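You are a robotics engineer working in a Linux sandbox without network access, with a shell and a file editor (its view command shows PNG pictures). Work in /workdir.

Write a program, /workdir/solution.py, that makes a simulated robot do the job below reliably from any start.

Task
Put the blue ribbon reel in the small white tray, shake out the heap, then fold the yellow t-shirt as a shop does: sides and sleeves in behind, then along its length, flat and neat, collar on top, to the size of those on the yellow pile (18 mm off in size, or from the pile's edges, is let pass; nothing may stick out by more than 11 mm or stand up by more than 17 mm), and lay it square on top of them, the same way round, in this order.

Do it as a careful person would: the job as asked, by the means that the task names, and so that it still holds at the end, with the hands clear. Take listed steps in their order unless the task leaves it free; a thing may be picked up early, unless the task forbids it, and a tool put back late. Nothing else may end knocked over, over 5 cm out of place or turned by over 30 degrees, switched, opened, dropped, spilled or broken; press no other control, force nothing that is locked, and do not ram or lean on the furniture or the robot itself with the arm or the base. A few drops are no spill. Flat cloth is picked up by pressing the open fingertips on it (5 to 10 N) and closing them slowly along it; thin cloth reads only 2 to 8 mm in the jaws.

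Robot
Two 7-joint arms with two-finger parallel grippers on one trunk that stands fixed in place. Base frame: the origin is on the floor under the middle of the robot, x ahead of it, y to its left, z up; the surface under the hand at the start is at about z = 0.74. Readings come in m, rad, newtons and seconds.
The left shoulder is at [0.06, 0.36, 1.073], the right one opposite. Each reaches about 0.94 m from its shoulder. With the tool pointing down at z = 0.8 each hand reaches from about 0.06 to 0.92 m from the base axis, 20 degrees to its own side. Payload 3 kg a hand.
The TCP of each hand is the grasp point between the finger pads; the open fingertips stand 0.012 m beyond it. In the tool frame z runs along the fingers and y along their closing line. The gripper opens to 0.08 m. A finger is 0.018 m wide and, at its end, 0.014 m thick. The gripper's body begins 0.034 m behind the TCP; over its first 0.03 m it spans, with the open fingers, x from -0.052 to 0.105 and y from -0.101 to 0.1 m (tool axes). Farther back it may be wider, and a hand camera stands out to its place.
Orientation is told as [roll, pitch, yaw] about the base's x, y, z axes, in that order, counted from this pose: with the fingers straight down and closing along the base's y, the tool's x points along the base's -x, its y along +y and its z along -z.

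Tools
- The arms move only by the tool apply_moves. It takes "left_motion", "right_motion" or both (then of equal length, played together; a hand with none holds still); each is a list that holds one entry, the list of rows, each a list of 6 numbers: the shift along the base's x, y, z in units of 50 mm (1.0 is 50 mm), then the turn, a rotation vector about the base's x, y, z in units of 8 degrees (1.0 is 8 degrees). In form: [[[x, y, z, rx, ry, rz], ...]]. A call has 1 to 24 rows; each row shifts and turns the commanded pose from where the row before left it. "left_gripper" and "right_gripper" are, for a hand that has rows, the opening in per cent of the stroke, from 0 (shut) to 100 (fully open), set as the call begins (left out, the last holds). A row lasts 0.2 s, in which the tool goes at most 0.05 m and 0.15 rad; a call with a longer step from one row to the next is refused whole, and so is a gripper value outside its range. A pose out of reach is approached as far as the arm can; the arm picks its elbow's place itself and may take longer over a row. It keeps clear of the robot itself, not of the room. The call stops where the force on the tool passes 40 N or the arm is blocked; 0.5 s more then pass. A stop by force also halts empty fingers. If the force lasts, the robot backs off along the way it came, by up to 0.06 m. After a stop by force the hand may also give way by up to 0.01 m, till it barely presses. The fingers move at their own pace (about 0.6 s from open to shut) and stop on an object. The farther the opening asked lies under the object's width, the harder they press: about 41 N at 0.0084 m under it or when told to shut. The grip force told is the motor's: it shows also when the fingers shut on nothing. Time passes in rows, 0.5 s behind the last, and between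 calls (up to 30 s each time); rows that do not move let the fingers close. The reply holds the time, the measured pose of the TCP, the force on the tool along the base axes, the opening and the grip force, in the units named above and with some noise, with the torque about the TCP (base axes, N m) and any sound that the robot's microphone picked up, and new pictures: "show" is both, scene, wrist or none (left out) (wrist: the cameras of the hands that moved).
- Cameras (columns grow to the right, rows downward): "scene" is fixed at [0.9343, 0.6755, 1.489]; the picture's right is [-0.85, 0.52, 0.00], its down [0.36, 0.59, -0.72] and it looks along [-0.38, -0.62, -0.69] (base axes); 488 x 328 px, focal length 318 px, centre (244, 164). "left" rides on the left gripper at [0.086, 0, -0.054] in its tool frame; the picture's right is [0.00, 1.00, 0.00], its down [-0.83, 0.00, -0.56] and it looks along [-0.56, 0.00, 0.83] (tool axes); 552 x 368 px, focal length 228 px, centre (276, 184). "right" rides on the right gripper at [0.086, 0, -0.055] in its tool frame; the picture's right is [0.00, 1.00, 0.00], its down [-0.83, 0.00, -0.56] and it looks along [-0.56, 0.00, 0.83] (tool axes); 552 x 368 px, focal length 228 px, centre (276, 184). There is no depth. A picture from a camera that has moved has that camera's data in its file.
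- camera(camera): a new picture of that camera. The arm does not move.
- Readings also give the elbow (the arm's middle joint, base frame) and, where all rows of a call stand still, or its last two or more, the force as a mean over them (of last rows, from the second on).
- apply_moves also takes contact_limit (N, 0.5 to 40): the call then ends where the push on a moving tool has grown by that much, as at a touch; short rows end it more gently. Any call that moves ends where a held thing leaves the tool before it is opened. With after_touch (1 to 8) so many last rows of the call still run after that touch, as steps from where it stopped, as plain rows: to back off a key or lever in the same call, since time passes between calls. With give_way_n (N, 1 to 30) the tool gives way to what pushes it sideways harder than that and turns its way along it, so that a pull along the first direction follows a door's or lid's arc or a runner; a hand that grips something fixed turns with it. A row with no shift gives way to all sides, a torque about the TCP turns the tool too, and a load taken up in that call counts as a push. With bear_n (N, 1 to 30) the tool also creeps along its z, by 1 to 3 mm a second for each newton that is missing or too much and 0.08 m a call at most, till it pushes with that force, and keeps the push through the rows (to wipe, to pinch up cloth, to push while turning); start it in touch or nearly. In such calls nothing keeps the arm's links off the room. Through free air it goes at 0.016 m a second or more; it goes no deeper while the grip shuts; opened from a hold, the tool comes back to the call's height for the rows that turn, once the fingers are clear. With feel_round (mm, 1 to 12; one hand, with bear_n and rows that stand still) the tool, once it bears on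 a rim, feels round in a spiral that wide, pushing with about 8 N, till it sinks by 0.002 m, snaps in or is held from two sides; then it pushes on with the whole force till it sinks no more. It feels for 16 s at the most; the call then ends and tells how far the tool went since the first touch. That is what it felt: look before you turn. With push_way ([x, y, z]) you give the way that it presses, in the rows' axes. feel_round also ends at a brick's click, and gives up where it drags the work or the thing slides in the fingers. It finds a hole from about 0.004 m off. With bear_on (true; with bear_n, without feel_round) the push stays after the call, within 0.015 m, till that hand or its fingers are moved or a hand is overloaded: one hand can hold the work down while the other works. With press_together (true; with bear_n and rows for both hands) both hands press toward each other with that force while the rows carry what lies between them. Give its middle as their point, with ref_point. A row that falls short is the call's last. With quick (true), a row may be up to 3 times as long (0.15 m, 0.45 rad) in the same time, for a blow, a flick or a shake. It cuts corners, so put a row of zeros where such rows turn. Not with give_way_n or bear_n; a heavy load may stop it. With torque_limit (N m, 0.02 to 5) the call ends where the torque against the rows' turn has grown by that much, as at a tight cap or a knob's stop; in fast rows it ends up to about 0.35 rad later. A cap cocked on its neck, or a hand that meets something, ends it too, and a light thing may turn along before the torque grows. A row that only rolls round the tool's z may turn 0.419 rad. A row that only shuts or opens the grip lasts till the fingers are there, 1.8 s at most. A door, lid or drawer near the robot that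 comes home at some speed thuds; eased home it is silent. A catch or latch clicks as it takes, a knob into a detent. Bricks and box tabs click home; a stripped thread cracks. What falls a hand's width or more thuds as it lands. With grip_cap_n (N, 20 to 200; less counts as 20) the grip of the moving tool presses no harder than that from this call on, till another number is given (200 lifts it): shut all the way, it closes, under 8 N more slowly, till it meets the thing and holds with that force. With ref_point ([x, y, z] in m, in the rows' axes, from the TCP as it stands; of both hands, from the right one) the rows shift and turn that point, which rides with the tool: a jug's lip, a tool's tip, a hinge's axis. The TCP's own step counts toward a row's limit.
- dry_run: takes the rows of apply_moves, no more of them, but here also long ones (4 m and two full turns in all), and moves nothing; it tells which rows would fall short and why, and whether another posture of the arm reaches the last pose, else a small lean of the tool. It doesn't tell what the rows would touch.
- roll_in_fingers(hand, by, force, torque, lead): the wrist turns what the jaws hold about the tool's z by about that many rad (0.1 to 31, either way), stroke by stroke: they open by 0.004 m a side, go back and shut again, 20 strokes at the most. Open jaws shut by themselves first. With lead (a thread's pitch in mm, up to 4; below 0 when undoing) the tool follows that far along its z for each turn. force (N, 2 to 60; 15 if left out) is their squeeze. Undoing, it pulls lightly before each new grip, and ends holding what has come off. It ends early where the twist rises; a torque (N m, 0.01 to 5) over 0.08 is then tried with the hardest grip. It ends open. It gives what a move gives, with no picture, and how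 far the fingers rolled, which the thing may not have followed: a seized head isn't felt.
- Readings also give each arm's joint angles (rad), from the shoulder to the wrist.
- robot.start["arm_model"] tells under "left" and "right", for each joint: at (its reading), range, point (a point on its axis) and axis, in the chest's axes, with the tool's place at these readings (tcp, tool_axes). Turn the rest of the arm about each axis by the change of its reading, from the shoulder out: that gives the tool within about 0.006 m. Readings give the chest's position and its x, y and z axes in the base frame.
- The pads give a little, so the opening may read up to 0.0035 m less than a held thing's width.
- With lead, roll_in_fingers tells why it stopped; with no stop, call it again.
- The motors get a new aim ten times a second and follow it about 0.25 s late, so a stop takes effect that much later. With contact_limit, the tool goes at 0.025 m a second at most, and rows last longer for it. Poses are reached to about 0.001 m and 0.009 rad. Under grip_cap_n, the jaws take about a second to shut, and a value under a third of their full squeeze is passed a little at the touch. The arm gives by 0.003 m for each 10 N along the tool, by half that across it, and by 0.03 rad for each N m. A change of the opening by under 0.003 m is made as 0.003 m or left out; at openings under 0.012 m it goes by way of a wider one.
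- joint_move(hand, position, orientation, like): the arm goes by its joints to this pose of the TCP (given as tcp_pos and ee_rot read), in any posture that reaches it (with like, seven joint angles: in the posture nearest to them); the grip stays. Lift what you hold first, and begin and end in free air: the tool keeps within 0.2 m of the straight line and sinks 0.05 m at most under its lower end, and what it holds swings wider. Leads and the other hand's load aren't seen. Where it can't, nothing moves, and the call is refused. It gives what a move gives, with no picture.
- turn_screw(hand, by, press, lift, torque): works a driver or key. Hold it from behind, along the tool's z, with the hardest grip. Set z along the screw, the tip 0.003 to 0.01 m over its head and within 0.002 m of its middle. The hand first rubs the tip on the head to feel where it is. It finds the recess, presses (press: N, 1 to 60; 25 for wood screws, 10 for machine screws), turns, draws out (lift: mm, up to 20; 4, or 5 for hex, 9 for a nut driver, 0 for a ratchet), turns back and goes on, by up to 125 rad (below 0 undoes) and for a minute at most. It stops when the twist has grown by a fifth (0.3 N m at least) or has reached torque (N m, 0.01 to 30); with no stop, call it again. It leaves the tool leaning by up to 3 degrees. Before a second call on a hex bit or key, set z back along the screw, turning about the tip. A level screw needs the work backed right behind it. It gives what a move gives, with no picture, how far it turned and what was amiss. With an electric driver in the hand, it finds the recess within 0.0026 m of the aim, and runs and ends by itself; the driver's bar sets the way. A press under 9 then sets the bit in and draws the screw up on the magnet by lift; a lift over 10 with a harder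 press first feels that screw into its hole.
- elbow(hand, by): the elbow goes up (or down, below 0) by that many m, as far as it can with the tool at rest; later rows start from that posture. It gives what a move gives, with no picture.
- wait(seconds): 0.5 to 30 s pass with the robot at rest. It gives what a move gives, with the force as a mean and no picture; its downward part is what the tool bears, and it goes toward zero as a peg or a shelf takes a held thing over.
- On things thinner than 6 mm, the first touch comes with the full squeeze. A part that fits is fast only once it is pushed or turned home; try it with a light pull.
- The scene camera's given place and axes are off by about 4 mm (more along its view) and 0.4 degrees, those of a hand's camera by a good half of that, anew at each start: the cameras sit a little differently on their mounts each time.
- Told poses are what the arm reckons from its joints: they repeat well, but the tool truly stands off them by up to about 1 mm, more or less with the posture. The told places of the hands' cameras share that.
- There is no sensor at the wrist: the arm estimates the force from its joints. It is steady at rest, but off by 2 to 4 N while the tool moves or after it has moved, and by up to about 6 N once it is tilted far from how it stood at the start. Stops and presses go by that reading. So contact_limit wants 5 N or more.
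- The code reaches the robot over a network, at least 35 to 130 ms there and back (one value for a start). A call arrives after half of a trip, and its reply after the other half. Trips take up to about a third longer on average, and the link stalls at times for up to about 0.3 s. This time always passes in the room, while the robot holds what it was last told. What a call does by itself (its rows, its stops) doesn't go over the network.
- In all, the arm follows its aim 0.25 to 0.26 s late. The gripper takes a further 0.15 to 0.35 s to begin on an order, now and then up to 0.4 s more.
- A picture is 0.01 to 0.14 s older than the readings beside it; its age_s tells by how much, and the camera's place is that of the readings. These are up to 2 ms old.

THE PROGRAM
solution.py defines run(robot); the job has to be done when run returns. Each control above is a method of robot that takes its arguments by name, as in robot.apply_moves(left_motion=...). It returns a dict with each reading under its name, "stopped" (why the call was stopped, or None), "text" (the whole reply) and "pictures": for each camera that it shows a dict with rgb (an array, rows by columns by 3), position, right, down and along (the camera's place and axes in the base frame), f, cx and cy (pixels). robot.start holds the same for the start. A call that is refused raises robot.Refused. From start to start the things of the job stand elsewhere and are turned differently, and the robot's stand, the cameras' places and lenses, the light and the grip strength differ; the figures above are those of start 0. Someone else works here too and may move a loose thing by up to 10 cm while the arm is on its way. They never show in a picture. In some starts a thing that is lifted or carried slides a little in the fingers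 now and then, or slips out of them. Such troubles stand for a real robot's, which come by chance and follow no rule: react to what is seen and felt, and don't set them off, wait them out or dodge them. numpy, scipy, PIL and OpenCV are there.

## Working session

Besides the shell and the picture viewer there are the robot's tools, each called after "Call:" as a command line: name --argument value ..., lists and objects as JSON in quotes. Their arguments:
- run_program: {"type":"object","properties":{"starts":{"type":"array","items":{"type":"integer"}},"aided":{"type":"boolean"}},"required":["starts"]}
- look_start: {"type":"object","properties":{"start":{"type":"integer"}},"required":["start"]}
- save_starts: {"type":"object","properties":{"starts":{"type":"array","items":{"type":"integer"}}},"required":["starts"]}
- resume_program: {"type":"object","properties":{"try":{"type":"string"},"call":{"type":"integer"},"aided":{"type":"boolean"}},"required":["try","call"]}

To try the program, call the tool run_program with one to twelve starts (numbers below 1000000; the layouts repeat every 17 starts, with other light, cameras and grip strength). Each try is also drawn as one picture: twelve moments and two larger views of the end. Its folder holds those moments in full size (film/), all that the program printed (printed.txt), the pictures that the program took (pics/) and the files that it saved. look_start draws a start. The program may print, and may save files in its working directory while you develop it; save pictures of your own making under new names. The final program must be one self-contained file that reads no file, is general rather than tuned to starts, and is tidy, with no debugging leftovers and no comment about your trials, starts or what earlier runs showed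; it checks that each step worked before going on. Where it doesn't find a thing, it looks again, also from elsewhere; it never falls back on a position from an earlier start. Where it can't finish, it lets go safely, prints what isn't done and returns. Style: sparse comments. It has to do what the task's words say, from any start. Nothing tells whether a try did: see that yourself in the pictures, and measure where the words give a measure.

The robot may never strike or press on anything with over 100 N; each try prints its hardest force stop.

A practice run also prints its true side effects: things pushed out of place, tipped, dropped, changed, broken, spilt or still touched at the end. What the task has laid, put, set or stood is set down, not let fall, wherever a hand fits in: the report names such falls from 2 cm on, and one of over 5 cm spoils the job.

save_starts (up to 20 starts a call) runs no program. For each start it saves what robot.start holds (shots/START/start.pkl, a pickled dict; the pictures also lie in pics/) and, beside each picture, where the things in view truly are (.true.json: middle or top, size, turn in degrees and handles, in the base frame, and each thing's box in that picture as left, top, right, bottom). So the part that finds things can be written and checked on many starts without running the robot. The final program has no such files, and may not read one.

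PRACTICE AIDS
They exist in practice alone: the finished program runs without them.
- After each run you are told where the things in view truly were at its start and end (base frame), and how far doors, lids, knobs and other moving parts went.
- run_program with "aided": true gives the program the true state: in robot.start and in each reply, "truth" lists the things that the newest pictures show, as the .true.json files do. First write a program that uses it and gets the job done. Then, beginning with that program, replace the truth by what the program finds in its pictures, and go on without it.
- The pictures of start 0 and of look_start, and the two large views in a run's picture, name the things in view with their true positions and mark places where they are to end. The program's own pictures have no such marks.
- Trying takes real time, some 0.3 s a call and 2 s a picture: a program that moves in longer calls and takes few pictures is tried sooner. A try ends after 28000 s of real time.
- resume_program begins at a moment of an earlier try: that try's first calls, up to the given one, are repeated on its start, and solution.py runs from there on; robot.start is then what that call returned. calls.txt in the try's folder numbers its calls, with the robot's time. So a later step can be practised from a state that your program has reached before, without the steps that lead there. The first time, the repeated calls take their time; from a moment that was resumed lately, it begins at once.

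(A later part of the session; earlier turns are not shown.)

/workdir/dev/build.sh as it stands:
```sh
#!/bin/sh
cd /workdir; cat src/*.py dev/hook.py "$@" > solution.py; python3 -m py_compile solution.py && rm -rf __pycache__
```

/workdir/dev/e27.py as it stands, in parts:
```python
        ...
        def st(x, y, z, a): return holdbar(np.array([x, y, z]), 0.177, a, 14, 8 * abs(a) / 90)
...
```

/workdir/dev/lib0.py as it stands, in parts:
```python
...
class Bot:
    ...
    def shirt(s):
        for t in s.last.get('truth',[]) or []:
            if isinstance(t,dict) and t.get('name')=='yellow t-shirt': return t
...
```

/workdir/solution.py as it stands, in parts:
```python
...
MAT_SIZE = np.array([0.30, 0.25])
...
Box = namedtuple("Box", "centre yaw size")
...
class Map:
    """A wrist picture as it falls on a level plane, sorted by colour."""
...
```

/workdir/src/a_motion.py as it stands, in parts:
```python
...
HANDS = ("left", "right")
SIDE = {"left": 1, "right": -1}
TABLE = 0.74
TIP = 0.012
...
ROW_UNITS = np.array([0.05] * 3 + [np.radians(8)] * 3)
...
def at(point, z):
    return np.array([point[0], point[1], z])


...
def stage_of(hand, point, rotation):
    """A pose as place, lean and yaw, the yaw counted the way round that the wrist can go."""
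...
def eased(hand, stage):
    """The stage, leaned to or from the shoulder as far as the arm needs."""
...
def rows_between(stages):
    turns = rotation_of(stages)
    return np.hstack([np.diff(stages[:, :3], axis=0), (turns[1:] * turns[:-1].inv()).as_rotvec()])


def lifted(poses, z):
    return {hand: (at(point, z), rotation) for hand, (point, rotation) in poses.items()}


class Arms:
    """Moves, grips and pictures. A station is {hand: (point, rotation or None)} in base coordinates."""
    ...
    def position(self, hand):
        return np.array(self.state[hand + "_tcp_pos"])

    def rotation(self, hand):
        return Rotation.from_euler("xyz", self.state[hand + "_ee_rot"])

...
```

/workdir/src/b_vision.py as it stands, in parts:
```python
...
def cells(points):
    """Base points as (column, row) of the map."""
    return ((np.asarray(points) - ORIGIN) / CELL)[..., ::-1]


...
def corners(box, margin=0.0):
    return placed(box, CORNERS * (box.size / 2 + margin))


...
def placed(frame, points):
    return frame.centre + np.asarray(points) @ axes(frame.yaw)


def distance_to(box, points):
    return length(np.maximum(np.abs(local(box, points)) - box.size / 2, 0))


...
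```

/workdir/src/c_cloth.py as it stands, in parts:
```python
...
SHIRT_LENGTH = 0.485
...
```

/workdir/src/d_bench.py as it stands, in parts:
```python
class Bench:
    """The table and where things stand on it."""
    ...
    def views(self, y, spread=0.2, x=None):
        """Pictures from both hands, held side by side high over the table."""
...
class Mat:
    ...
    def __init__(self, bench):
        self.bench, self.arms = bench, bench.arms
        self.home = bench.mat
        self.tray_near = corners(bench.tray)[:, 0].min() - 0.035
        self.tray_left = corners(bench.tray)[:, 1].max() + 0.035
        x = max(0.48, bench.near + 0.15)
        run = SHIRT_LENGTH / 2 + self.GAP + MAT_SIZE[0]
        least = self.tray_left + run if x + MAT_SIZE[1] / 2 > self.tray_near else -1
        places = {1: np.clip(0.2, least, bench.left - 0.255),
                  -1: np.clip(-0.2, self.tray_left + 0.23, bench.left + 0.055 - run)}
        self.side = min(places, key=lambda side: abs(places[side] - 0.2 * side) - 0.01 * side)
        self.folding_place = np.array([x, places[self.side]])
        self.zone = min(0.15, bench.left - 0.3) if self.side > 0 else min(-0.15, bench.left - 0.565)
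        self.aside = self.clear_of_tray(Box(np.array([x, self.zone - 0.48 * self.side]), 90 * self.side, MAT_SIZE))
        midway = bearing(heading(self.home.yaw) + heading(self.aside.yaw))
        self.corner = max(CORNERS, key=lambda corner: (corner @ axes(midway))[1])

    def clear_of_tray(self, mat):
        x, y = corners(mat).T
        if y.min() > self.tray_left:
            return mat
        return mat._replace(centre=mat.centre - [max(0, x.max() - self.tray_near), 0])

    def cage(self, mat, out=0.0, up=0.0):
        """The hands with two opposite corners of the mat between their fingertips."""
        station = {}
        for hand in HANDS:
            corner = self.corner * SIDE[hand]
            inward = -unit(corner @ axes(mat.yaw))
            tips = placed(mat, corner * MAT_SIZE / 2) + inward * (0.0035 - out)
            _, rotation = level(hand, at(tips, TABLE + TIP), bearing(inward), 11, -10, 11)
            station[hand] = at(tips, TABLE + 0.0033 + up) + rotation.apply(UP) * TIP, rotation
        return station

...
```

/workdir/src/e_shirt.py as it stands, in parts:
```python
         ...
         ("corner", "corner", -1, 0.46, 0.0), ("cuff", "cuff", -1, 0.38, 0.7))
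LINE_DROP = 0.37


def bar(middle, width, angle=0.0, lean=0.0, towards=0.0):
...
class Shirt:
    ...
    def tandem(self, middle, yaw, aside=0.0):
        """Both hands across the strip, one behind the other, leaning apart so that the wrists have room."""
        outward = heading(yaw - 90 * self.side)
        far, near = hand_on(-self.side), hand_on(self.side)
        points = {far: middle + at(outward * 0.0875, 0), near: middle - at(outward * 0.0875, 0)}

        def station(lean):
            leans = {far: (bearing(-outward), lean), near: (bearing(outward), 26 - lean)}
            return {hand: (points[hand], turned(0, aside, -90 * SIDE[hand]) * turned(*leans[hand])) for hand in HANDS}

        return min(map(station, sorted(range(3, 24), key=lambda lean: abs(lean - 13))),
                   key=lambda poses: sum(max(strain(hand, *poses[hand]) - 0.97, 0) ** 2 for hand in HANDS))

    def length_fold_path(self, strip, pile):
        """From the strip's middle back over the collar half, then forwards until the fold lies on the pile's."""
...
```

```bash
cd /workdir; python3 - <<'E'
s=open('src/d_bench.py').read()
a=s.index("        self.tray_near ="); b=s.index("        self.folding_place =")
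s=s[:a]+'''        x = max(0.48, bench.near + 0.14)
        run = SHIRT_LENGTH / 2 + self.GAP + MAT_SIZE[0] / 2
        right = self.clear_of_tray(Box(np.array([x, 0.19 - run]), 90, MAT_SIZE), [0, 1]).centre[1]
        places = {1: min(right + run + 0.005, bench.left - 0.255),
                  -1: np.clip(-0.195, corners(bench.tray)[:, 1].max() + 0.26, bench.left - 0.09 - run)}
        self.side = min(places, key=lambda side: abs(places[side] - 0.195 * side) - 0.015 * side)
'''+s[b:]
a=s.index("    def clear_of_tray"); b=s.index("    def cage")
s=s[:a]+'''    def clear_of_tray(self, mat, way=(-1, 0)):
        tray = self.bench.tray
        while min(distance_to(mat, corners(tray)).min(), distance_to(tray, corners(mat)).min()) < 0.032:
            mat = mat._replace(centre=mat.centre + 0.003 * np.array(way))
        return mat

'''+s[b:]
open('src/d_bench.py','w').write(s)
s=open('src/e_shirt.py').read()
s=s.replace("26 - lean","VEE - lean").replace("sorted(range(3, 24), key=lambda lean: abs(lean - 13))","sorted(range(VEE - 23, 24), key=lambda lean: abs(lean - VEE / 2))").replace("LINE_DROP = 0.37\n","LINE_DROP = 0.37\nVEE = 20\n")
open('src/e_shirt.py','w').write(s)
E
python3 /tmp/t.py | cut -c1-150
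cat > dev/hook.py <<'E'


import builtins, os, time
_log = open('log.txt', 'a')
_T0 = time.time()
def print(*a, **k): builtins.print(*a, **k, file=_log, flush=True)
def startno(): return int(os.getcwd().split('start')[-1].split('_')[0])
_n = [0]
class Spy:
    def __init__(s, r): s.r = r; s.Refused = r.Refused; s.start = r.start; s.truth = None
    def __getattr__(s, name):
        def call(**k):
            r = getattr(s.r, name)(**k); _n[0] += 1
            if r.get('truth') and name == 'camera': s.truth = r['truth']
            if name == 'apply_moves':
                extra = [l for l in r['text'].split('\n') if ': [' not in l and 'finger_' not in l and not l.startswith('time') and l.strip()]
                print('  #%d t=%.1f' % (_n[0], r['time']), ' '.join('%s=%s' % (a[:7], b) for a, b in k.items() if 'motion' not in a), *['%s %s %s F%s g%.4f' % (h[0], np.round(r[h+'_tcp_pos'], 3).tolist(), np.round(np.degrees(r[h+'_ee_rot'])).astype(int).tolist(), r[h+'_ft_force'], r[h+'_finger_gap']) for h in HANDS if h+'_motion' in k], r['stopped'] or '', ' / '.join(extra)[:260])
            elif name != 'camera': print('  #%d t=%.1f %s %s' % (_n[0], r.get('time', 0), name, k if name != 'dry_run' else ''), *([r['text'][-150:].replace('\n', ' / ')] if name in ('joint_move',) else []))
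            return r
        return call
def truth(arms, tag='', names=('yellow t-shirt',)):
    for t in arms.robot.truth or []:
        if t['name'] in names and 'centre' in t:
            print('TRUE', tag, t['name'], {k: t[k] for k in ('own_corners', 'neck', 'lies_open', 'top_z', 'centre', 'yaw', 'corners') if k in t}, 'real %.0f' % (time.time() - _T0))
def dump(tag, pictures, marks=(), lines=(), z=TABLE + 0.004):
    maps = [Map(p, z) for p in pictures]
    w = sum(m.seen[..., None] * 1.0 for m in maps)
    im = np.ascontiguousarray((sum(m.rgb * m.seen[..., None] for m in maps) / np.maximum(w, 1)).astype('u1'))
    for l in lines: cv2.polylines(im, [np.round(cells(l)).astype('i4')], True, (0, 0, 255), 1)
    for p in marks: cv2.circle(im, tuple(np.round(cells(p[:2])).astype(int).tolist()), 4, (255, 0, 0), -1)
    im = im[50:420, 280:900][::-1, ::-1].copy()
    cv2.putText(im, 's%d %s' % (startno(), tag), (4, 360), 0, 0.55, (255, 255, 255), 1)
    cv2.imwrite('v%03d_%s.png' % (_n[0], tag.split()[0]), im[..., ::-1])
E
cat > dev/e29.py <<'E'
def run(robot):
    global VEE
    arms = Arms(Spy(robot)); bench = Bench(arms)
    class M: pass
    for side, x, y in ((1, 0.48, 0.195), (1, 0.48, 0.235), (1, 0.54, 0.195), (-1, 0.49, -0.23)):
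        m = M(); m.side, m.zone = side, 0; shirt = Shirt(bench, m)
        strip = Box(np.array([x, y]), 90 * side, np.array([0.485, 0.21])); pile = Box(placed(strip, [-0.4175, 0]), strip.yaw, PILE_SIZE)
        bench.near = 0.3; bench.views(-0.2 * side, 0.16, 0.48)
        for VEE in (8, 14, 20, 26):
            poses = shirt.tandem(at(strip.centre, TABLE + TIP), strip.yaw)
            def apart(station, by): return {hand: (point + [0, by * SIDE[hand], 0], rotation) for hand, (point, rotation) in station.items()}
            sts = [apart(lifted(poses, 1.03), 0.16), apart(lifted(poses, 0.9), 0.13), lifted(poses, 0.87), lifted(poses, 0.76)] + shirt.length_fold_path(strip, pile)
            now = {h: stage_of(h, arms.position(h), arms.rotation(h)) for h in HANDS}
            call = {}
            for h in HANDS:
                S = [stage_of(h, *st[h]) for st in sts]
                S = list(np.linspace(now[h], S[0], 5)) + S[1:]
                S = np.array([eased(h, s) for s in S])
                call[h + '_motion'] = [(rows_between(S) / ROW_UNITS).tolist()]
                print('   ', h, np.degrees(S[7:, 3:5]).round().astype(int).tolist())
            r = robot.dry_run(**call)
            print(side, x, y, 'V', VEE, r['text'][:420].replace('\n', ' | '))
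E
dev/build.sh dev/e29.py
```

```text
0 side 1 fold [0.48  0.195] zone 0.15 aside [ 0.429 -0.33 ] load [ 0.48  -0.222] corner [1 1] way False  cage 0.90 0.80 0.84 tandem 0.97 [0.97 1.   1.
1 side 1 fold [0.49  0.195] zone 0.15 aside [ 0.49 -0.33] load [ 0.49  -0.222] corner [1 1] way False  cage 0.86 0.79 0.84 tandem 0.98 [0.97 1.   1.05
2 side 1 fold [0.48  0.246] zone 0.15 aside [ 0.414 -0.33 ] load [ 0.48  -0.171] corner [1 1] way False  cage 0.88 0.80 0.87 tandem 1.03 [1.   1.04 1.
3 side -1 fold [ 0.48  -0.227] zone -0.28 aside [0.48  0.195] load [0.48 0.19] corner [-1  1] way True [ 0.42 -0.56] cage 0.81 0.86 0.86 tandem 1.01 [
4 side 1 fold [0.48  0.195] zone 0.15 aside [ 0.45 -0.33] load [ 0.48  -0.222] corner [1 1] way False  cage 0.88 0.80 0.84 tandem 0.97 [0.97 1.   1.05
5 side 1 fold [0.48  0.195] zone 0.15 aside [ 0.453 -0.33 ] load [ 0.48  -0.222] corner [1 1] way False  cage 0.88 0.80 0.84 tandem 0.97 [0.97 1.   1.
6 side 1 fold [0.48  0.195] zone 0.15 aside [ 0.48 -0.33] load [ 0.48  -0.222] corner [1 1] way False  cage 0.82 0.79 0.84 tandem 0.97 [0.97 1.   1.05
7 side 1 fold [0.49  0.195] zone 0.15 aside [ 0.49 -0.33] load [ 0.49  -0.222] corner [1 1] way False  cage 0.95 0.79 0.84 tandem 0.98 [0.97 1.   1.05
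8 side 1 fold [0.48  0.207] zone 0.15 aside [ 0.408 -0.33 ] load [ 0.48 -0.21] corner [1 1] way False  cage 0.85 0.81 0.85 tandem 0.98 [0.97 1.01 1.06
9 side 1 fold [0.48  0.213] zone 0.15 aside [ 0.399 -0.33 ] load [ 0.48  -0.204] corner [1 1] way True [0.76 0.36] cage 0.90 0.81 0.85 tandem 0.99 [0.
10 side 1 fold [0.49  0.175] zone 0.13 aside [ 0.49 -0.35] load [ 0.49  -0.242] corner [1 1] way False  cage 0.99 0.78 0.83 tandem 0.97 [0.97 0.98 1.0
11 side 1 fold [0.49  0.195] zone 0.15 aside [ 0.49 -0.33] load [ 0.49  -0.222] corner [1 1] way False  cage 0.98 0.79 0.84 tandem 0.98 [0.97 1.   1.0
12 side 1 fold [0.54  0.195] zone 0.15 aside [ 0.54 -0.33] load [ 0.54  -0.222] corner [1 1] way True [0.56 0.32] cage 0.85 0.82 0.83 tandem 1.01 [0.9
13 side 1 fold [0.48  0.195] zone 0.15 aside [ 0.45 -0.33] load [ 0.48  -0.222] corner [1 1] way False  cage 0.87 0.80 0.84 tandem 0.97 [0.97 1.   1.0
14 side 1 fold [0.48  0.195] zone 0.15 aside [ 0.453 -0.33 ] load [ 0.48  -0.222] corner [1 1] way False  cage 0.91 0.80 0.84 tandem 0.97 [0.97 1.   1
15 side -1 fold [ 0.49  -0.227] zone -0.28 aside [0.49  0.195] load [0.49 0.19] corner [-1  1] way True [ 0.52 -0.54] cage 0.88 0.85 0.86 tandem 1.01 
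16 side 1 fold [0.49  0.195] zone 0.15 aside [ 0.49 -0.33] load [ 0.49  -0.222] corner [1 1] way False  cage 0.83 0.79 0.84 tandem 0.98 [0.97 1.   1.0
```

Call:
run_program --starts '[0]' --aided true

```text
start 0: the program ran to its end; ended at 13 s after 29 calls; force stops 0; side effects: none; picture: runs/029_start0/film.png
truly, at the start (base frame, m): blue ribbon reel middle [0.455, 0.069, 0.8], turned -93.0 degrees; small white tray top [0.671, -0.472, 0.744], turned -53.0 degrees; yellow t-shirt middle [0.749, 0.419, 0.775], its own corners (two of the hem, then the upper outer ends) [[0.81, 0.44, 0.741], [0.756, 0.396, 0.741], [0.645, 0.437, 0.742], [0.727, 0.46, 0.741]], the middle of its top edge [0.734, 0.441, 0.817], 17% lying open; folded yellow t-shirt middle [0.521, 0.065, 0.779], turned -93.0 degrees; folded yellow t-shirt middle [0.527, 0.064, 0.758], turned -94.0 degrees; grey pile mat middle [0.525, 0.065, 0.744], turned -93.0 degrees; small white tray middle [0.671, -0.472, 0.75], turned -53.0 degrees
truly, at the end (base frame, m): blue ribbon reel middle [0.455, 0.069, 0.8], turned -93.0 degrees; small white tray top [0.671, -0.472, 0.744], turned -53.0 degrees; yellow t-shirt middle [0.749, 0.419, 0.775], its own corners (two of the hem, then the upper outer ends) [[0.81, 0.44, 0.741], [0.756, 0.396, 0.741], [0.645, 0.437, 0.742], [0.727, 0.46, 0.741]], the middle of its top edge [0.734, 0.441, 0.817], 17% lying open; folded yellow t-shirt middle [0.521, 0.065, 0.779], turned -93.0 degrees
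```

```bash
cd /workdir; d=$(ls -d runs/* | tail -1); grep -v '^  #' $d/log.txt | cut -c1-480
```

```text
    left [[0, -6], [-4, -4], [-8, -6], [-7, -5], [-8, -4], [-8, -4], [-8, -4], [-8, -4], [-8, -4], [-8, -4]]
    right [[0, 2], [4, 4], [8, 2], [15, -6], [8, 4], [8, 4], [8, 4], [8, 4], [8, 4], [8, 4]]
1 0.48 0.195 V 8 left hand would fall short: row 6, 13, 14, 15 (row 6: the arm would meet the other arm; short by 0.021 m and 0.0 rad; another posture of the arm reaches the last pose)
    left [[0, -12], [-4, -7], [-8, -8], [-7, -5], [-8, -7], [-8, -7], [-8, -7], [-8, -7], [-8, -7], [-8, -7]]
    right [[0, 2], [4, 7], [9, 5], [17, -4], [8, 7], [8, 7], [8, 7], [8, 7], [8, 7], [8, 7]]
1 0.48 0.195 V 14 every row is in reach
    left [[0, -17], [-4, -13], [-7, -8], [-6, -5], [-8, -10], [-8, -10], [-8, -10], [-8, -10], [-8, -10], [-8, -10]]
    right [[0, 3], [4, 7], [11, 7], [19, -1], [9, 9], [8, 10], [8, 10], [8, 10], [8, 10], [8, 10]]
1 0.48 0.195 V 20 every row is in reach
    left [[0, -18], [-4, -18], [-5, -8], [-6, -5], [-7, -10], [-8, -13], [-8, -13], [-8, -13], [-8, -13], [-8, -13]]
    right [[0, 8], [4, 8], [12, 8], [20, 1], [10, 12], [8, 13], [8, 13], [8, 13], [8, 13], [8, 13]]
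1 0.48 0.195 V 26 every row is in reach
    left [[0, -15], [-4, -13], [-7, -5], [-7, -5], [-8, -7], [-8, -4], [-8, -4], [-8, -4], [-8, -4], [-8, -4]]
    right [[0, -7], [4, -5], [13, -4], [22, -14], [10, -1], [8, 4], [8, 4], [8, 4], [8, 4], [8, 4]]
1 0.48 0.235 V 8 right hand would fall short: row 7 (row 7: the arm would meet the other arm; short by 0.05 m and 0.0 rad; another posture of the arm reaches the last pose)
    left [[0, -16], [-4, -17], [-6, -5], [-7, -5], [-7, -7], [-8, -7], [-8, -7], [-8, -7], [-8, -7], [-8, -7]]
    right [[2, -4], [4, -3], [15, -2], [24, -12], [12, 2], [8, 7], [8, 7], [8, 7], [8, 7], [8, 7]]
1 0.48 0.235 V 14 left hand would fall short: row 9, 10, 11, 12, 13, 14, 15, 16 (row 9: joint 6, 7 at its end (1 is at the shoulder); short by 0.015 m and 0.035 rad; another posture of the arm reaches the last pose)
    left [[0, -17], [-4, -18], [-6, -5], [-7, -5], [-6, -7], [-8, -10], [-8, -10], [-8, -10], [-8, -10], [-8, -10]]
    right [[5, -1], [6, 1], [16, -1], [26, -10], [14, 3], [8, 10], [8, 10], [8, 10], [8, 10], [8, 10]]
1 0.48 0.235 V 20 left hand would fall short: row 9, 10 (row 9: the arm would meet the robot's body; short by 0.035 m and 0.105 rad; another posture of the arm reaches the last pose)
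    left [[0, -17], [-4, -19], [-4, -5], [-6, -5], [-6, -7], [-8, -13], [-8, -13], [-8, -13], [-8, -13], [-8, -13]]
    right [[7, 2], [8, 3], [16, -1], [27, -9], [16, 6], [8, 13], [8, 13], [8, 13], [8, 13], [8, 13]]
1 0.48 0.235 V 26 left hand would fall short: row 9 (row 9: the arm would meet the robot's body; short by 0.035 m and 0.105 rad; another posture of the arm reaches the last pose)
    left [[0, -21], [-4, -19], [-8, -23], [-8, -23], [-8, -21], [-8, -4], [-8, -4], [-8, -4], [-8, -4], [-8, -4]]
    right [[0, -13], [4, -11], [8, -15], [18, -24], [8, -13], [8, 4], [8, 4], [8, 4], [8, 4], [8, 4]]
1 0.54 0.195 V 8 left hand would fall short: row 7, 10, 13, 14, 15 (row 7: the arm would meet the other arm; short by 0.063 m and 0.0 rad; another posture of the arm reaches the last pose) | right hand would fall short: row 7 (row 7: the arm would meet the other arm; short by 0.087 m and 0.0 rad; another posture of the arm reaches the last pose)
    left [[0, -22], [-4, -23], [-8, -23], [-8, -23], [-8, -23], [-8, -7], [-8, -7], [-8, -7], [-8, -7], [-8, -7]]
    right [[1, -9], [4, -9], [11, -12], [21, -20], [8, -9], [8, 7], [8, 7], [8, 7], [8, 7], [8, 7]]
1 0.54 0.195 V 14 left hand would fall short: row 10 (row 10: the arm would meet the other arm; short by 0.046 m and 0.0 rad; another posture of the arm reaches the last pose)
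    left [[0, -23], [-4, -23], [-8, -23], [-8, -23], [-8, -23], [-8, -10], [-8, -10], [-8, -10], [-8, -10], [-8, -10]]
    right [[4, -7], [6, -5], [14, -8], [23, -16], [11, -5], [8, 10], [8, 10], [8, 10], [8, 10], [8, 10]]
1 0.54 0.195 V 20 left hand would fall short: row 10 (row 10: the arm would meet the other arm; short by 0.024 m and 0.0 rad; another posture of the arm reaches the last pose)
    left [[0, -23], [-4, -23], [-8, -23], [-8, -23], [-8, -23], [-8, -13], [-8, -13], [-8, -13], [-8, -13], [-8, -13]]
    right [[7, -4], [9, -2], [17, -5], [27, -13], [13, -2], [8, 13], [8, 13], [8, 13], [8, 13], [8, 13]]
1 0.54 0.195 V 26 every row is in reach
    left [[0, -8], [-4, -8], [-12, -6], [-21, -17], [-9, -3], [-8, 4], [-8, 4], [-8, 4], [-8, 4], [-8, 4]]
    right [[0, -16], [4, -16], [7, -8], [7, -7], [8, -10], [8, -4], [8, -4], [8, -4], [8, -4], [8, -4]]
-1 0.49 -0.23 V 8 every row is in reach
    left [[-2, -5], [-4, -4], [-14, -5], [-23, -14], [-11, -1], [-8, 7], [-8, 7], [-8, 7], [-8, 7], [-8, 7]]
    right [[0, -17], [4, -18], [6, -8], [7, -7], [7, -10], [8, -7], [8, -7], [8, -7], [8, -7], [8, -7]]
-1 0.49 -0.23 V 14 right hand would fall short: row 10, 11, 12, 13, 14, 15, 16 (row 10: joint 6, 7 at its end (1 is at the shoulder); short by 0.072 m and 0.035 rad; another posture of the arm reaches the last pose)
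    left [[-5, -2], [-6, -1], [-14, -4], [-24, -12], [-13, 2], [-8, 10], [-8, 10], [-8, 10], [-8, 10], [-8, 10]]
    right [[0, -18], [4, -19], [5, -8], [7, -7], [7, -10], [8, -10], [8, -10], [8, -10], [8, -10], [8, -10]]
-1 0.49 -0.23 V 20 right hand would fall short: row 9 (row 9: the arm would meet the robot's body; short by 0.027 m and 0.07 rad; another posture of the arm reaches the last pose)
    left [[-7, 1], [-8, 2], [-15, -3], [-26, -10], [-15, 3], [-8, 13], [-8, 13], [-8, 13], [-8, 13], [-8, 13]]
    right [[0, -18], [4, -20], [4, -8], [6, -7], [6, -10], [8, -13], [8, -13], [8, -13], [8, -13], [8, -13]]
-1 0.49 -0.23 V 26 right hand would fall short: row 9, 16 (row 9: the arm would meet the robot's body; short by 0.027 m and 0.07 rad; another posture of the arm reaches the last pose)
```

```bash
cd /workdir && ls && wc -l src/*.py && cat src/a_motion.py
```

```text
dev
pics
runs
shots
solution.py
src
start0
  231 src/a_motion.py
  206 src/b_vision.py
  117 src/c_cloth.py
  287 src/d_bench.py
  295 src/e_shirt.py
   13 src/f_run.py
 1149 total
"""Put the reel in the tray, shake out the yellow t-shirt, fold it and lay it on the pile."""
from collections import namedtuple

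import cv2
import numpy as np
from scipy.spatial import cKDTree
from scipy.spatial.transform import Rotation

HANDS = ("left", "right")
SIDE = {"left": 1, "right": -1}
TABLE = 0.74
TIP = 0.012
UP = np.array([0.0, 0.0, 1.0])
STILL = np.zeros(6)
ROW_UNITS = np.array([0.05] * 3 + [np.radians(8)] * 3)


class Trouble(Exception):
    """A step did not work out."""


def other(hand):
    return "left" if hand == "right" else "right"


def hand_on(side):
    return "left" if side > 0 else "right"


def heading(degrees):
    return np.array([np.cos(np.radians(degrees)), np.sin(np.radians(degrees))])


def bearing(vector):
    return float(np.degrees(np.arctan2(vector[1], vector[0])))


def length(vectors):
    return np.linalg.norm(vectors, axis=-1)


def unit(vector):
    return np.asarray(vector, float) / max(length(vector), 1e-9)


def wrap(degrees, period=360):
    return (degrees + period / 2) % period - period / 2


def at(point, z):
    return np.array([point[0], point[1], z])


def turned(yaw=0.0, lean=0.0, towards=None):
    """Tool turned by yaw, its fingers leaning towards a bearing (by default that of the yaw)."""
    way = heading(yaw if towards is None else towards)
    tilt = Rotation.from_rotvec(np.multiply.outer(np.radians(lean), [way[1], -way[0], 0]))
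    return tilt * Rotation.from_euler("z", yaw, degrees=True)


def from_shoulder(hand, point):
    return np.asarray(point) - np.array([0.06, 0.36 * SIDE[hand], 1.073])[:np.shape(point)[-1]]


def strain(hand, point, rotation):
    """How near the arm is to being stretched out or doubled up in a pose; 1 is its limit."""
    axis = rotation.apply(-UP)
    wrist = from_shoulder(hand, point) - 0.21 * axis
    axial, radial = np.sum(wrist * axis, -1), length(np.cross(wrist, axis)) - 0.088
    span = np.hypot(axial, radial)
    bend = np.arctan2(radial, axial) - np.arccos(np.clip((span ** 2 + 0.0476) / (0.786 * span), -1, 1))
    return np.max([span / 0.7, 1.315 - span / 0.7, 0.915 - bend / 3.5], 0)


def level(hand, point, yaw, best=0, least=-34, most=18):
    """Pose with both fingertips at one height, leaning as near to the best as the arm allows."""
    leans = np.arange(least, most + 1)
    costs = np.maximum(strain(hand, point, turned(yaw, leans)), 0.98) + 2e-4 * np.abs(leans - best)
    return np.asarray(point, float), turned(yaw, leans[np.argmin(costs)])


def stage_of(hand, point, rotation):
    """A pose as place, lean and yaw, the yaw counted the way round that the wrist can go."""
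    axis = rotation.apply(UP)
    lean = unit(np.cross(UP, axis)) * np.arccos(np.clip(axis[2], -1, 1))
    yaw = np.degrees((Rotation.from_rotvec(-lean) * rotation).as_rotvec()[2])
    middle = -40 * SIDE[hand]
    return np.r_[point, lean[:2], np.radians(middle + wrap(yaw - middle))]


def rotation_of(stages):
    return Rotation.from_rotvec(stages[..., 3:] * [1, 1, 0]) * Rotation.from_rotvec(stages[..., 3:] * [0, 0, 1])


def eased(hand, stage):
    """The stage, leaned to or from the shoulder as far as the arm needs."""
    out = unit(from_shoulder(hand, stage[:2]))
    extra = np.radians(np.arange(-35, 55, 0.5))
    choices = stage + np.outer(extra, [0, 0, 0, out[1], -out[0], 0])
    costs = np.maximum(strain(hand, stage[:3], rotation_of(choices)), 0.985) + 1e-3 * np.abs(extra)
    return choices[np.argmin(costs)]


def rows_between(stages):
    turns = rotation_of(stages)
    return np.hstack([np.diff(stages[:, :3], axis=0), (turns[1:] * turns[:-1].inv()).as_rotvec()])


def lifted(poses, z):
    return {hand: (at(point, z), rotation) for hand, (point, rotation) in poses.items()}


class Arms:
    """Moves, grips and pictures. A station is {hand: (point, rotation or None)} in base coordinates."""

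    def __init__(self, robot):
        self.robot = robot
        self.state = robot.wait(seconds=0.5)

    def position(self, hand):
        return np.array(self.state[hand + "_tcp_pos"])

    def rotation(self, hand):
        return Rotation.from_euler("xyz", self.state[hand + "_ee_rot"])

    def gap(self, hand):
        return self.state[hand + "_finger_gap"]

    def holding(self, hands):
        return all(0.0008 < self.gap(hand) < 0.02 for hand in hands)

    def picture(self, camera):
        return self.robot.camera(camera=camera)["pictures"][camera]

    def play(self, rows, grip=None, **options):
        """Run rows (m, rad) for one or both hands; returns why they were stopped, if they were."""
        for first in range(0, max(map(len, rows.values())), 24):
            call = dict(options)
            for hand, steps in rows.items():
                call[hand + "_motion"] = [(np.array(steps[first:first + 24]) / ROW_UNITS).tolist()]
                if grip is not None:
                    call[hand + "_gripper"] = float(grip)
            try:
                self.state = self.robot.apply_moves(**call)
            except self.robot.Refused as refusal:
                raise Trouble(f"a move was refused: {refusal}") from refusal
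            if self.state["stopped"]:
                return self.state["stopped"]
        return None

    def track(self, stations, step):
        """Stages for each hand from where it is through the stations, one for each row."""
        now = {hand: stage_of(hand, self.position(hand), self.rotation(hand)) for hand in stations[0]}
        track = {hand: [stage] for hand, stage in now.items()}
        for station in stations:
            legs = {}
            for hand, (point, rotation) in station.items():
                goal = np.r_[point, now[hand][3:]] if rotation is None else stage_of(hand, point, rotation)
                between = np.linspace(now[hand], goal, 13)[1:]
                legs[hand] = np.array([track[hand][-1]] + [eased(hand, stage) for stage in between])
                now[hand] = goal
            rows = np.array([rows_between(leg) for leg in legs.values()])
            effort = np.maximum(length(rows[..., :3]) / step, length(rows[..., 3:]) / 0.135).max(0)
            spent = np.r_[0, np.cumsum(effort + 1e-6)]
            marks = np.linspace(0, spent[-1], int(np.ceil(spent[-1])) + 1)[1:]
            for hand, leg in legs.items():
                track[hand] += list(np.column_stack([np.interp(marks, spent, values) for values in leg.T]))
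        return {hand: np.array(stages) for hand, stages in track.items()}

    def move(self, *stations, grip=None, step=0.047, **options):
        """Go through the stations and check the arrival."""
        track = self.track(stations, step)
        stopped = self.play({hand: rows_between(stages) for hand, stages in track.items()}, grip, **options)
        if stopped:
            raise Trouble(f"a move was stopped: {stopped}")
        for hand, stages in track.items():
            twist = (rotation_of(stages[-1]) * self.rotation(hand).inv()).magnitude()
            if length(stages[-1, :3] - self.position(hand)) > 0.015 or twist > 0.25:
                raise Trouble(f"the {hand} hand did not arrive")

    def carry(self, *stations, step=0.047):
        self.move(*stations, step=step)
        if not self.holding(stations[0]):
            raise Trouble("the shirt slipped out of a hand")

    def shifted(self, shift, hands=HANDS):
        return {hand: (self.position(hand) + shift, None) for hand in hands}

    def grip(self, hands, opening, rows=4, **options):
        return self.play({hand: [STILL] * rows for hand in hands}, opening, **options)

    def rise(self, hands, z, grip=None):
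        low = {hand: (at(self.position(hand), z), None) for hand in hands if self.position(hand)[2] < z - 0.01}
        if low:
            self.move(low, grip=grip)

    def right_elbows(self):
        """Bring elbows that have wandered sideways back over their arms."""
        for hand in HANDS:
            across = heading(bearing(from_shoulder(hand, self.position(hand))) + 90)
            if abs(from_shoulder(hand, self.state[hand + "_elbow"])[:2] @ across) > 0.06:
                self.state = self.robot.elbow(hand=hand, by=0.3)

    def reset(self, hand):
        """Take the arm by its joints to a plain posture in front of its shoulder."""
        try:
            self.state = self.robot.joint_move(hand=hand, position=[0.5, 0.36 * SIDE[hand], 1.07],
                                               orientation=[0, 0, 0], like=[0, -0.3, 0, 2.4, 0, 1.0, 0])
        except self.robot.Refused as refusal:
            print(f"The {hand} arm keeps its posture: {refusal}")

    def pinch(self, poses, opening, clear=0.016, force=7):
        """Press the open fingertips on the cloth and close them along it."""
        def above(height):
            return {hand: (point + rotation.apply(UP) * height / rotation.apply(UP)[2], rotation)
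                    for hand, (point, rotation) in poses.items()}

        self.move(above(0.11), above(clear), grip=opening)
        self.grip(poses, None, int(1 + clear / 0.003), bear_n=force)
        if any(self.state[hand + "_ft_force"][2] < 2 for hand in poses):
            self.grip(poses, None, 3, bear_n=force)
        self.grip(poses, 0, bear_n=force)
        if not self.holding(poses):
            raise Trouble("a pinch came up empty")

    def shake(self, hands, times=2):
        swing = np.array([0.05, 0, 0.075, 0, 0, 0])
        rows = [-swing, STILL, swing, STILL] * times + [STILL] * 2
        self.play({hand: rows for hand in hands}, quick=True)
        if not self.holding(hands):
            raise Trouble("the shirt slipped out of a hand")
```

```bash
cd /workdir && cat src/b_vision.py
```

```text
CELL = 0.002
ORIGIN = np.array([0.1, -1.2])
SHAPE = (560, 1020)
GRID = ORIGIN + CELL * np.stack(np.indices(SHAPE), -1)
MAT_SIZE = np.array([0.30, 0.25])
PILE_SIZE = np.array([0.244, 0.215])
PILE_TOP = TABLE + 0.049
REEL_HEIGHT = 0.022
CORNERS = np.array([[1, 1], [-1, 1], [-1, -1], [1, -1]])

Box = namedtuple("Box", "centre yaw size")


def cells(points):
    """Base points as (column, row) of the map."""
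    return ((np.asarray(points) - ORIGIN) / CELL)[..., ::-1]


def places(columns_rows):
    return ORIGIN + CELL * np.asarray(columns_rows, float)[..., ::-1]


def disc(radius):
    size = 2 * int(round(radius / CELL)) + 1
    return cv2.getStructuringElement(cv2.MORPH_ELLIPSE, (size, size))


def grown(mask, by):
    change = cv2.dilate if by > 0 else cv2.erode
    return change(mask.astype("u1"), disc(abs(by))) > 0


def painted(polygon):
    mask = np.zeros(SHAPE, "u1")
    cv2.fillPoly(mask, [np.round(cells(polygon) * 8).astype("i4")], 1, shift=3)
    return mask > 0


def axes(yaw):
    return np.array([heading(yaw), heading(yaw + 90)])


def corners(box, margin=0.0):
    return placed(box, CORNERS * (box.size / 2 + margin))


def outlines(mask, least=0.0):
    """Outlines of a mask's patches in base coordinates, the largest first."""
    found = cv2.findContours(mask.astype("u1"), cv2.RETR_EXTERNAL, cv2.CHAIN_APPROX_NONE)[0]
    found = [line for line in found if cv2.contourArea(line) * CELL ** 2 > least]
    return [places(line[:, 0]) for line in sorted(found, key=cv2.contourArea, reverse=True)]


def bounds(points, yaw):
    local = points @ axes(yaw).T
    low, high = local.min(0), local.max(0)
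    return Box((low + high) / 2 @ axes(yaw), yaw, high - low)


def enclosing(points, near_yaw=0.0):
    """The least rectangle round the points, its yaw within 45 degrees of the one given."""
    yaw = cv2.minAreaRect(np.asarray(points, "f4"))[2]
    return bounds(points, near_yaw + wrap(yaw - near_yaw, 90))


def local(frame, points):
    return (np.asarray(points) - frame.centre) @ axes(frame.yaw).T


def placed(frame, points):
    return frame.centre + np.asarray(points) @ axes(frame.yaw)


def distance_to(box, points):
    return length(np.maximum(np.abs(local(box, points)) - box.size / 2, 0))


def along(polygon, step):
    """Evenly spaced points round a polygon and its outward normals there."""
    closed = np.vstack([polygon, polygon[:1]])
    run = np.r_[0, np.cumsum(length(np.diff(closed, axis=0)))]
    points = np.column_stack([np.interp(np.arange(0, run[-1], step), run, closed[:, k]) for k in (0, 1)])
    reach = max(1, int(round(0.008 / step)))
    tangents = np.roll(points, -reach, 0) - np.roll(points, reach, 0)
    normals = tangents[:, ::-1] * [1, -1] / np.maximum(length(tangents), 1e-9)[:, None]
    return points, normals * np.sign(np.sum(normals * (points - points.mean(0))))


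def settle(edge, line, centre, yaw):
    """Draw a shape's edge (points, normals) onto a seen outline; also tells how much of it then matches."""
    seen, normals = along(line, 0.003)
    tree = cKDTree(np.hstack([seen, 0.025 * normals]))
    for limit in (0.03, 0.03, 0.025, 0.02, 0.02, 0.015, 0.015, 0.012, 0.012):
        points, outward = centre + edge[0] @ axes(yaw), edge[1] @ axes(yaw)
        distance, index = tree.query(np.hstack([points, 0.025 * outward]))
        weight = np.clip(1 - (distance / limit) ** 2, 0, 1)
        pivot = points.mean(0)
        arm = points - pivot
        slopes = np.column_stack([outward, arm[:, 0] * outward[:, 1] - arm[:, 1] * outward[:, 0]])
        errors = np.sum((seen[index] - points) * outward, axis=1)
        normal = (slopes.T * weight) @ slopes + np.diag([0.5, 0.5, 0.005])
        change = np.linalg.solve(normal, (slopes.T * weight) @ errors)
        turn = np.degrees(change[2])
        centre, yaw = pivot + change[:2] + (centre - pivot) @ axes(turn), yaw + turn
    return centre, wrap(yaw), np.mean(distance < 0.015)


class Map:
    """A wrist picture as it falls on a level plane, sorted by colour."""

    def __init__(self, picture, z, held=False):
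        offset = np.dstack([GRID, np.full(SHAPE, z)]) - picture["position"]
        depth = np.maximum(offset @ picture["along"], 1e-6)
        right, down = offset @ picture["right"] / depth, offset @ picture["down"] / depth
        column = picture["cx"] + picture["f"] * right - 0.5
        row = picture["cy"] + picture["f"] * down - 0.5
        height, width = picture["rgb"].shape[:2]
        fingers = down > 0.07 if held else (down > 0.24) & (np.abs(right) > 0.27)
        self.seen = (column > 1) & (column < width - 2) & (row > 1) & (row < height - 2) & ~fingers
        smooth = cv2.GaussianBlur(picture["rgb"].astype("f4"), (0, 0), 0.7)
        self.rgb = cv2.remap(smooth, column.astype("f4"), row.astype("f4"), cv2.INTER_LINEAR)
        self.log = np.log(self.rgb + 4)
        self.warm = self.log[..., 1] - self.log[..., 2]
        self.green = self.log[..., 1] - self.log[..., 0]
        self.yellowness = np.minimum(self.warm + 2 * self.green, self.warm - 0.2)
        self.yellow = self.seen & (self.yellowness > 0.21)
        self.pink = self.seen & (self.warm < 0) & (self.green < -0.45)
        self.grey = self.seen & (np.abs(self.warm) < 0.25) & (np.abs(self.green) < 0.17)
        self.light = self.rgb.min(2)


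def agreed(maps, test):
    """Where every map that sees a place passes the test."""
    passed = [test(view) | ~view.seen for view in maps]
    return np.all(passed, 0) & np.any([view.seen for view in maps], 0)


def find_pile(picture):
    """The mat, the top shirt on it (both with their yaw towards its collar) and how sure that is; or None."""
    low, high = Map(picture, TABLE + 0.008), Map(picture, PILE_TOP - 0.004)
    found = []
    for line in outlines(low.yellow | low.pink, 0.025):
        patch = painted(cv2.convexHull(line.astype("f4"))[:, 0])
        tops = outlines((high.yellow | high.pink) & grown(patch, 0.03), 0.02)
        if not tops or low.grey[grown(patch, 0.012) & ~grown(patch, 0.004)].mean() < 0.25:
            continue
        top = enclosing(tops[0])
        whole = grown(patch, 0.005) | (low.grey & grown(patch, 0.06))
        rim = outlines(grown(grown(whole, -0.005), 0.005))[0]
        shape = corners(Box(np.zeros(2), 0, MAT_SIZE))
        centre, yaw, match = max((settle(along(shape, 0.006), rim, top.centre, top.yaw + turn) for turn in (0, 90)),
                                 key=lambda fit: fit[2])
        flower = high.pink & painted(corners(top))
        if flower.sum() > 100 and match > 0.5:
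            if (GRID[flower].mean(0) - top.centre) @ heading(yaw) > 0:
                yaw = wrap(yaw + 180)
            found.append((Box(centre, yaw, MAT_SIZE), bounds(tops[0], yaw), match))
    return max(found, key=lambda pile: pile[2], default=None)


def find_edge(maps, axis, span, stretch):
    """The first clear line across an axis on the way through span, seen along stretch."""
    index = np.arange(*np.round((np.array(span) - ORIGIN[axis]) / CELL).astype(int),
                      1 if span[1] > span[0] else -1)
    first, last = np.round((np.array(stretch) - ORIGIN[1 - axis]) / CELL).astype(int)
    hits = looks = 0
    for view in maps:
        log, seen = np.moveaxis(view.log, axis, 0), np.moveaxis(view.seen, axis, 0)
        log = cv2.blur(np.ascontiguousarray(log), (9, 3))
        change = (log[index + 4] - log[index - 4])[:, first:last]
        valid = (seen[index + 5] & seen[index - 5])[:, first:last]
        size = np.abs(change[..., 1] - change[..., 2]) + 0.5 * np.abs(change[..., 1])
        hits = hits + (np.minimum(size / 0.12, 1) * valid).sum(1)
        looks = looks + valid.sum(1)
    score = hits / np.maximum(looks, 60)
    if score.max() < 0.5:
        return None
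    start = int(np.argmax(score > 0.85 * score.max()))
    return ORIGIN[axis] + CELL * index[start + int(np.argmax(score[start:start + 8]))]


def find_reel(picture, z, region):
    """Middle of the white flange with its dark bore, and how clearly it shows."""
    view = Map(picture, z)
    light = cv2.blur(view.light, (3, 3))
    flange = np.full(SHAPE, 255, "f4")
    for angle in range(0, 360, 30):
        shift = np.round(0.016 * heading(angle) / CELL).astype(int)
        flange = np.minimum(flange, np.roll(light * view.seen, shift, (0, 1)))
    score = np.where(region & view.seen, (flange - light) / np.percentile(light[view.seen], 99.9), 0)
    best = np.unravel_index(np.argmax(score), SHAPE)
    return GRID[best], score[best]


def find_tray(picture, region, held=False):
    view = Map(picture, TABLE + 0.016, held)
    white = view.grey & region
    found = []
    for line in outlines(grown(grown(white, 0.006), -0.006), 0.007):
        box = enclosing(line)
        inside = painted(corners(box, -0.01))
        if np.abs(box.size - 0.12).max() < 0.025 and view.seen[painted(corners(box))].mean() > 0.9:
            found.append((np.median(view.light[inside]), box))
    return max(found, key=lambda item: item[0])[1] if found else None
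```

```bash
cd /workdir && cat src/c_cloth.py
```

```text
# Half the outline of the flat shirt: from its middle towards the collar, and sideways.
HALF_SHIRT = np.array([[0.225, 0.0], [0.2375, 0.055], [0.196, 0.155], [0.108, 0.263], [0.035, 0.21],
                       [0.05, 0.173], [-0.2375, 0.168], [-0.2375, 0.0]])
SHIRT = np.vstack([HALF_SHIRT, HALF_SHIRT[-2:0:-1] * [1, -1]])
SHIRT_LENGTH = 0.485
FOLD = 0.099
STRIP_WIDTH = 0.205
# Places to hold it by: where they lie on the outline, and which way is outwards there.
MARKS = {"shoulder": ([0.219, FOLD], [1, 0]), "hem": ([-0.2375, FOLD], [-1, 0]),
         "corner": ([-0.2375, 0.168], [-1, 1]), "cuff": ([0.108, 0.263], [0.1, 1])}
INSET = 0.018

Lie = namedtuple("Lie", "centre yaw match overlap")
Grasp = namedtuple("Grasp", "own spot doubt")


def area(mask):
    return mask.sum() * CELL ** 2


def covered(mask, points):
    columns, rows = np.round(cells(points)).astype(int).T
    return mask[np.clip(rows, 0, SHAPE[0] - 1), np.clip(columns, 0, SHAPE[1] - 1)]


def sharpness(mask, points):
    """How little cloth lies round each of the points."""
    kernel = disc(0.05).astype("f4")
    return 1 - covered(cv2.filter2D(mask.astype("f4"), -1, kernel / kernel.sum()), points)


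def inside_tip(mask, point):
    """Where to pinch the corner of the cloth that lies at a point of its outline."""
    cloth = GRID[mask]
    return point + 0.023 * unit(cloth[length(cloth - point) < 0.04].mean(0) - point)


def inside_edge(mask, point, outward):
    """Where to pinch the edge of the cloth that lies about at a point."""
    probes = point + np.outer(np.arange(-0.08, 0.08, 0.001), outward)
    probes = probes[covered(mask, probes)]
    return probes[-1] - INSET * outward if len(probes) else point


def farthest(line, direction):
    return line[np.argmax(line @ unit(direction))]


def folded(side):
    """Outline of the shirt with one side folded away."""
    shape = SHIRT.copy()
    shape[:, 1] = side * np.minimum(side * shape[:, 1], FOLD + 0.005)
    return shape


def settled_lie(mask, shape, centre, yaw):
    centre, yaw, match = settle(along(shape, 0.006), outlines(mask)[0], centre, yaw)
    flat = painted(centre + shape @ axes(yaw))
    return Lie(centre, yaw, match, (flat & mask).sum() / (flat | mask).sum())


def fit_shirt(mask, shape=SHIRT):
    """The way a flat shirt would lie to match most of the patch's outline."""
    coarse, size = 3 * CELL, 60
    small = cv2.resize(mask[:558].astype("f4"), None, fx=1 / 3, fy=1 / 3, interpolation=cv2.INTER_AREA)
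    trials = []
    for yaw in range(0, 360, 6):
        flat = np.zeros((2 * size + 1,) * 2, "u1")
        cv2.fillPoly(flat, [np.round(shape @ axes(yaw) / coarse + size)[:, ::-1].astype("i4")], 1)
        flat = flat.astype("f4")
        pattern = 1.06 * flat - cv2.GaussianBlur(flat, (0, 0), 3)
        score = cv2.matchTemplate(np.pad(small, size), pattern, cv2.TM_CCORR)
        place = np.array(np.unravel_index(score.argmax(), score.shape))
        trials.append((score.max(), ORIGIN + CELL + coarse * place, yaw))
    trials.sort(key=lambda trial: -trial[0])
    lies = [settled_lie(mask, shape, centre, yaw) for _, centre, yaw in trials[:12]]
    return max(lies, key=lambda lie: lie.match + lie.overlap)


def find_grasp(mask, lie, mark, side):
    """Where to pinch a mark of the shirt, going by the outline round about it."""
    point, outward = np.array(MARKS[mark]) * [1, side]
    line = outlines(mask)[0]
    points, normals = along(SHIRT, 0.004)
    close = length(points - point) < (0.15 if mark == "shoulder" else 0.11)
    near = Lie(*settle((points[close], normals[close]), line, lie.centre, lie.yaw), lie.overlap)
    guess, way = placed(near, point), unit(outward) @ axes(near.yaw)
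    if mark in ("shoulder", "hem"):
        spot = inside_edge(mask, guess, way)
    else:
        spot = inside_tip(mask, line[np.argmax(line @ way - 0.5 * length(line - guess))])
    own = point - INSET * unit(outward)
    return Grasp(own, spot, 1 - near.match + 5 * length(spot - placed(near, own)))


def edge_line(mask, frame, side, stretch=(-0.2, 0.17)):
    """Slope and offset, within a frame, of the cloth's edge on one side, and how far it strays from straight."""
    points = local(frame, outlines(mask)[0])
    points = points[(points[:, 1] * side > 0.04) & (points[:, 0] > stretch[0]) & (points[:, 0] < stretch[1])]
    if len(points) < 20:
        raise Trouble("an edge of the shirt was not found")
    fit = np.polyfit(*points.T, 1)
    return fit, np.abs(np.polyval(fit, points[:, 0]) - points[:, 1]).max()


def find_strip(mask, yaw):
    """The shirt with both sides folded in, and how far it is from a true rectangle."""
    line = outlines(mask)[0]
    box = enclosing(line, yaw)
    (upper, stray_up), (lower, stray_down) = (edge_line(mask, box, side) for side in (1, -1))
    slope, offset = (upper + lower) / 2
    taper, width = upper - lower
    strip = Box(placed(box, [0, offset]), box.yaw + np.degrees(slope), np.array([box.size[0], width]))
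    beyond = np.abs(local(strip, line)[:, 1]).max() - width / 2
    return strip, max(stray_up, stray_down, beyond, abs(taper) * box.size[0] / 2)
```

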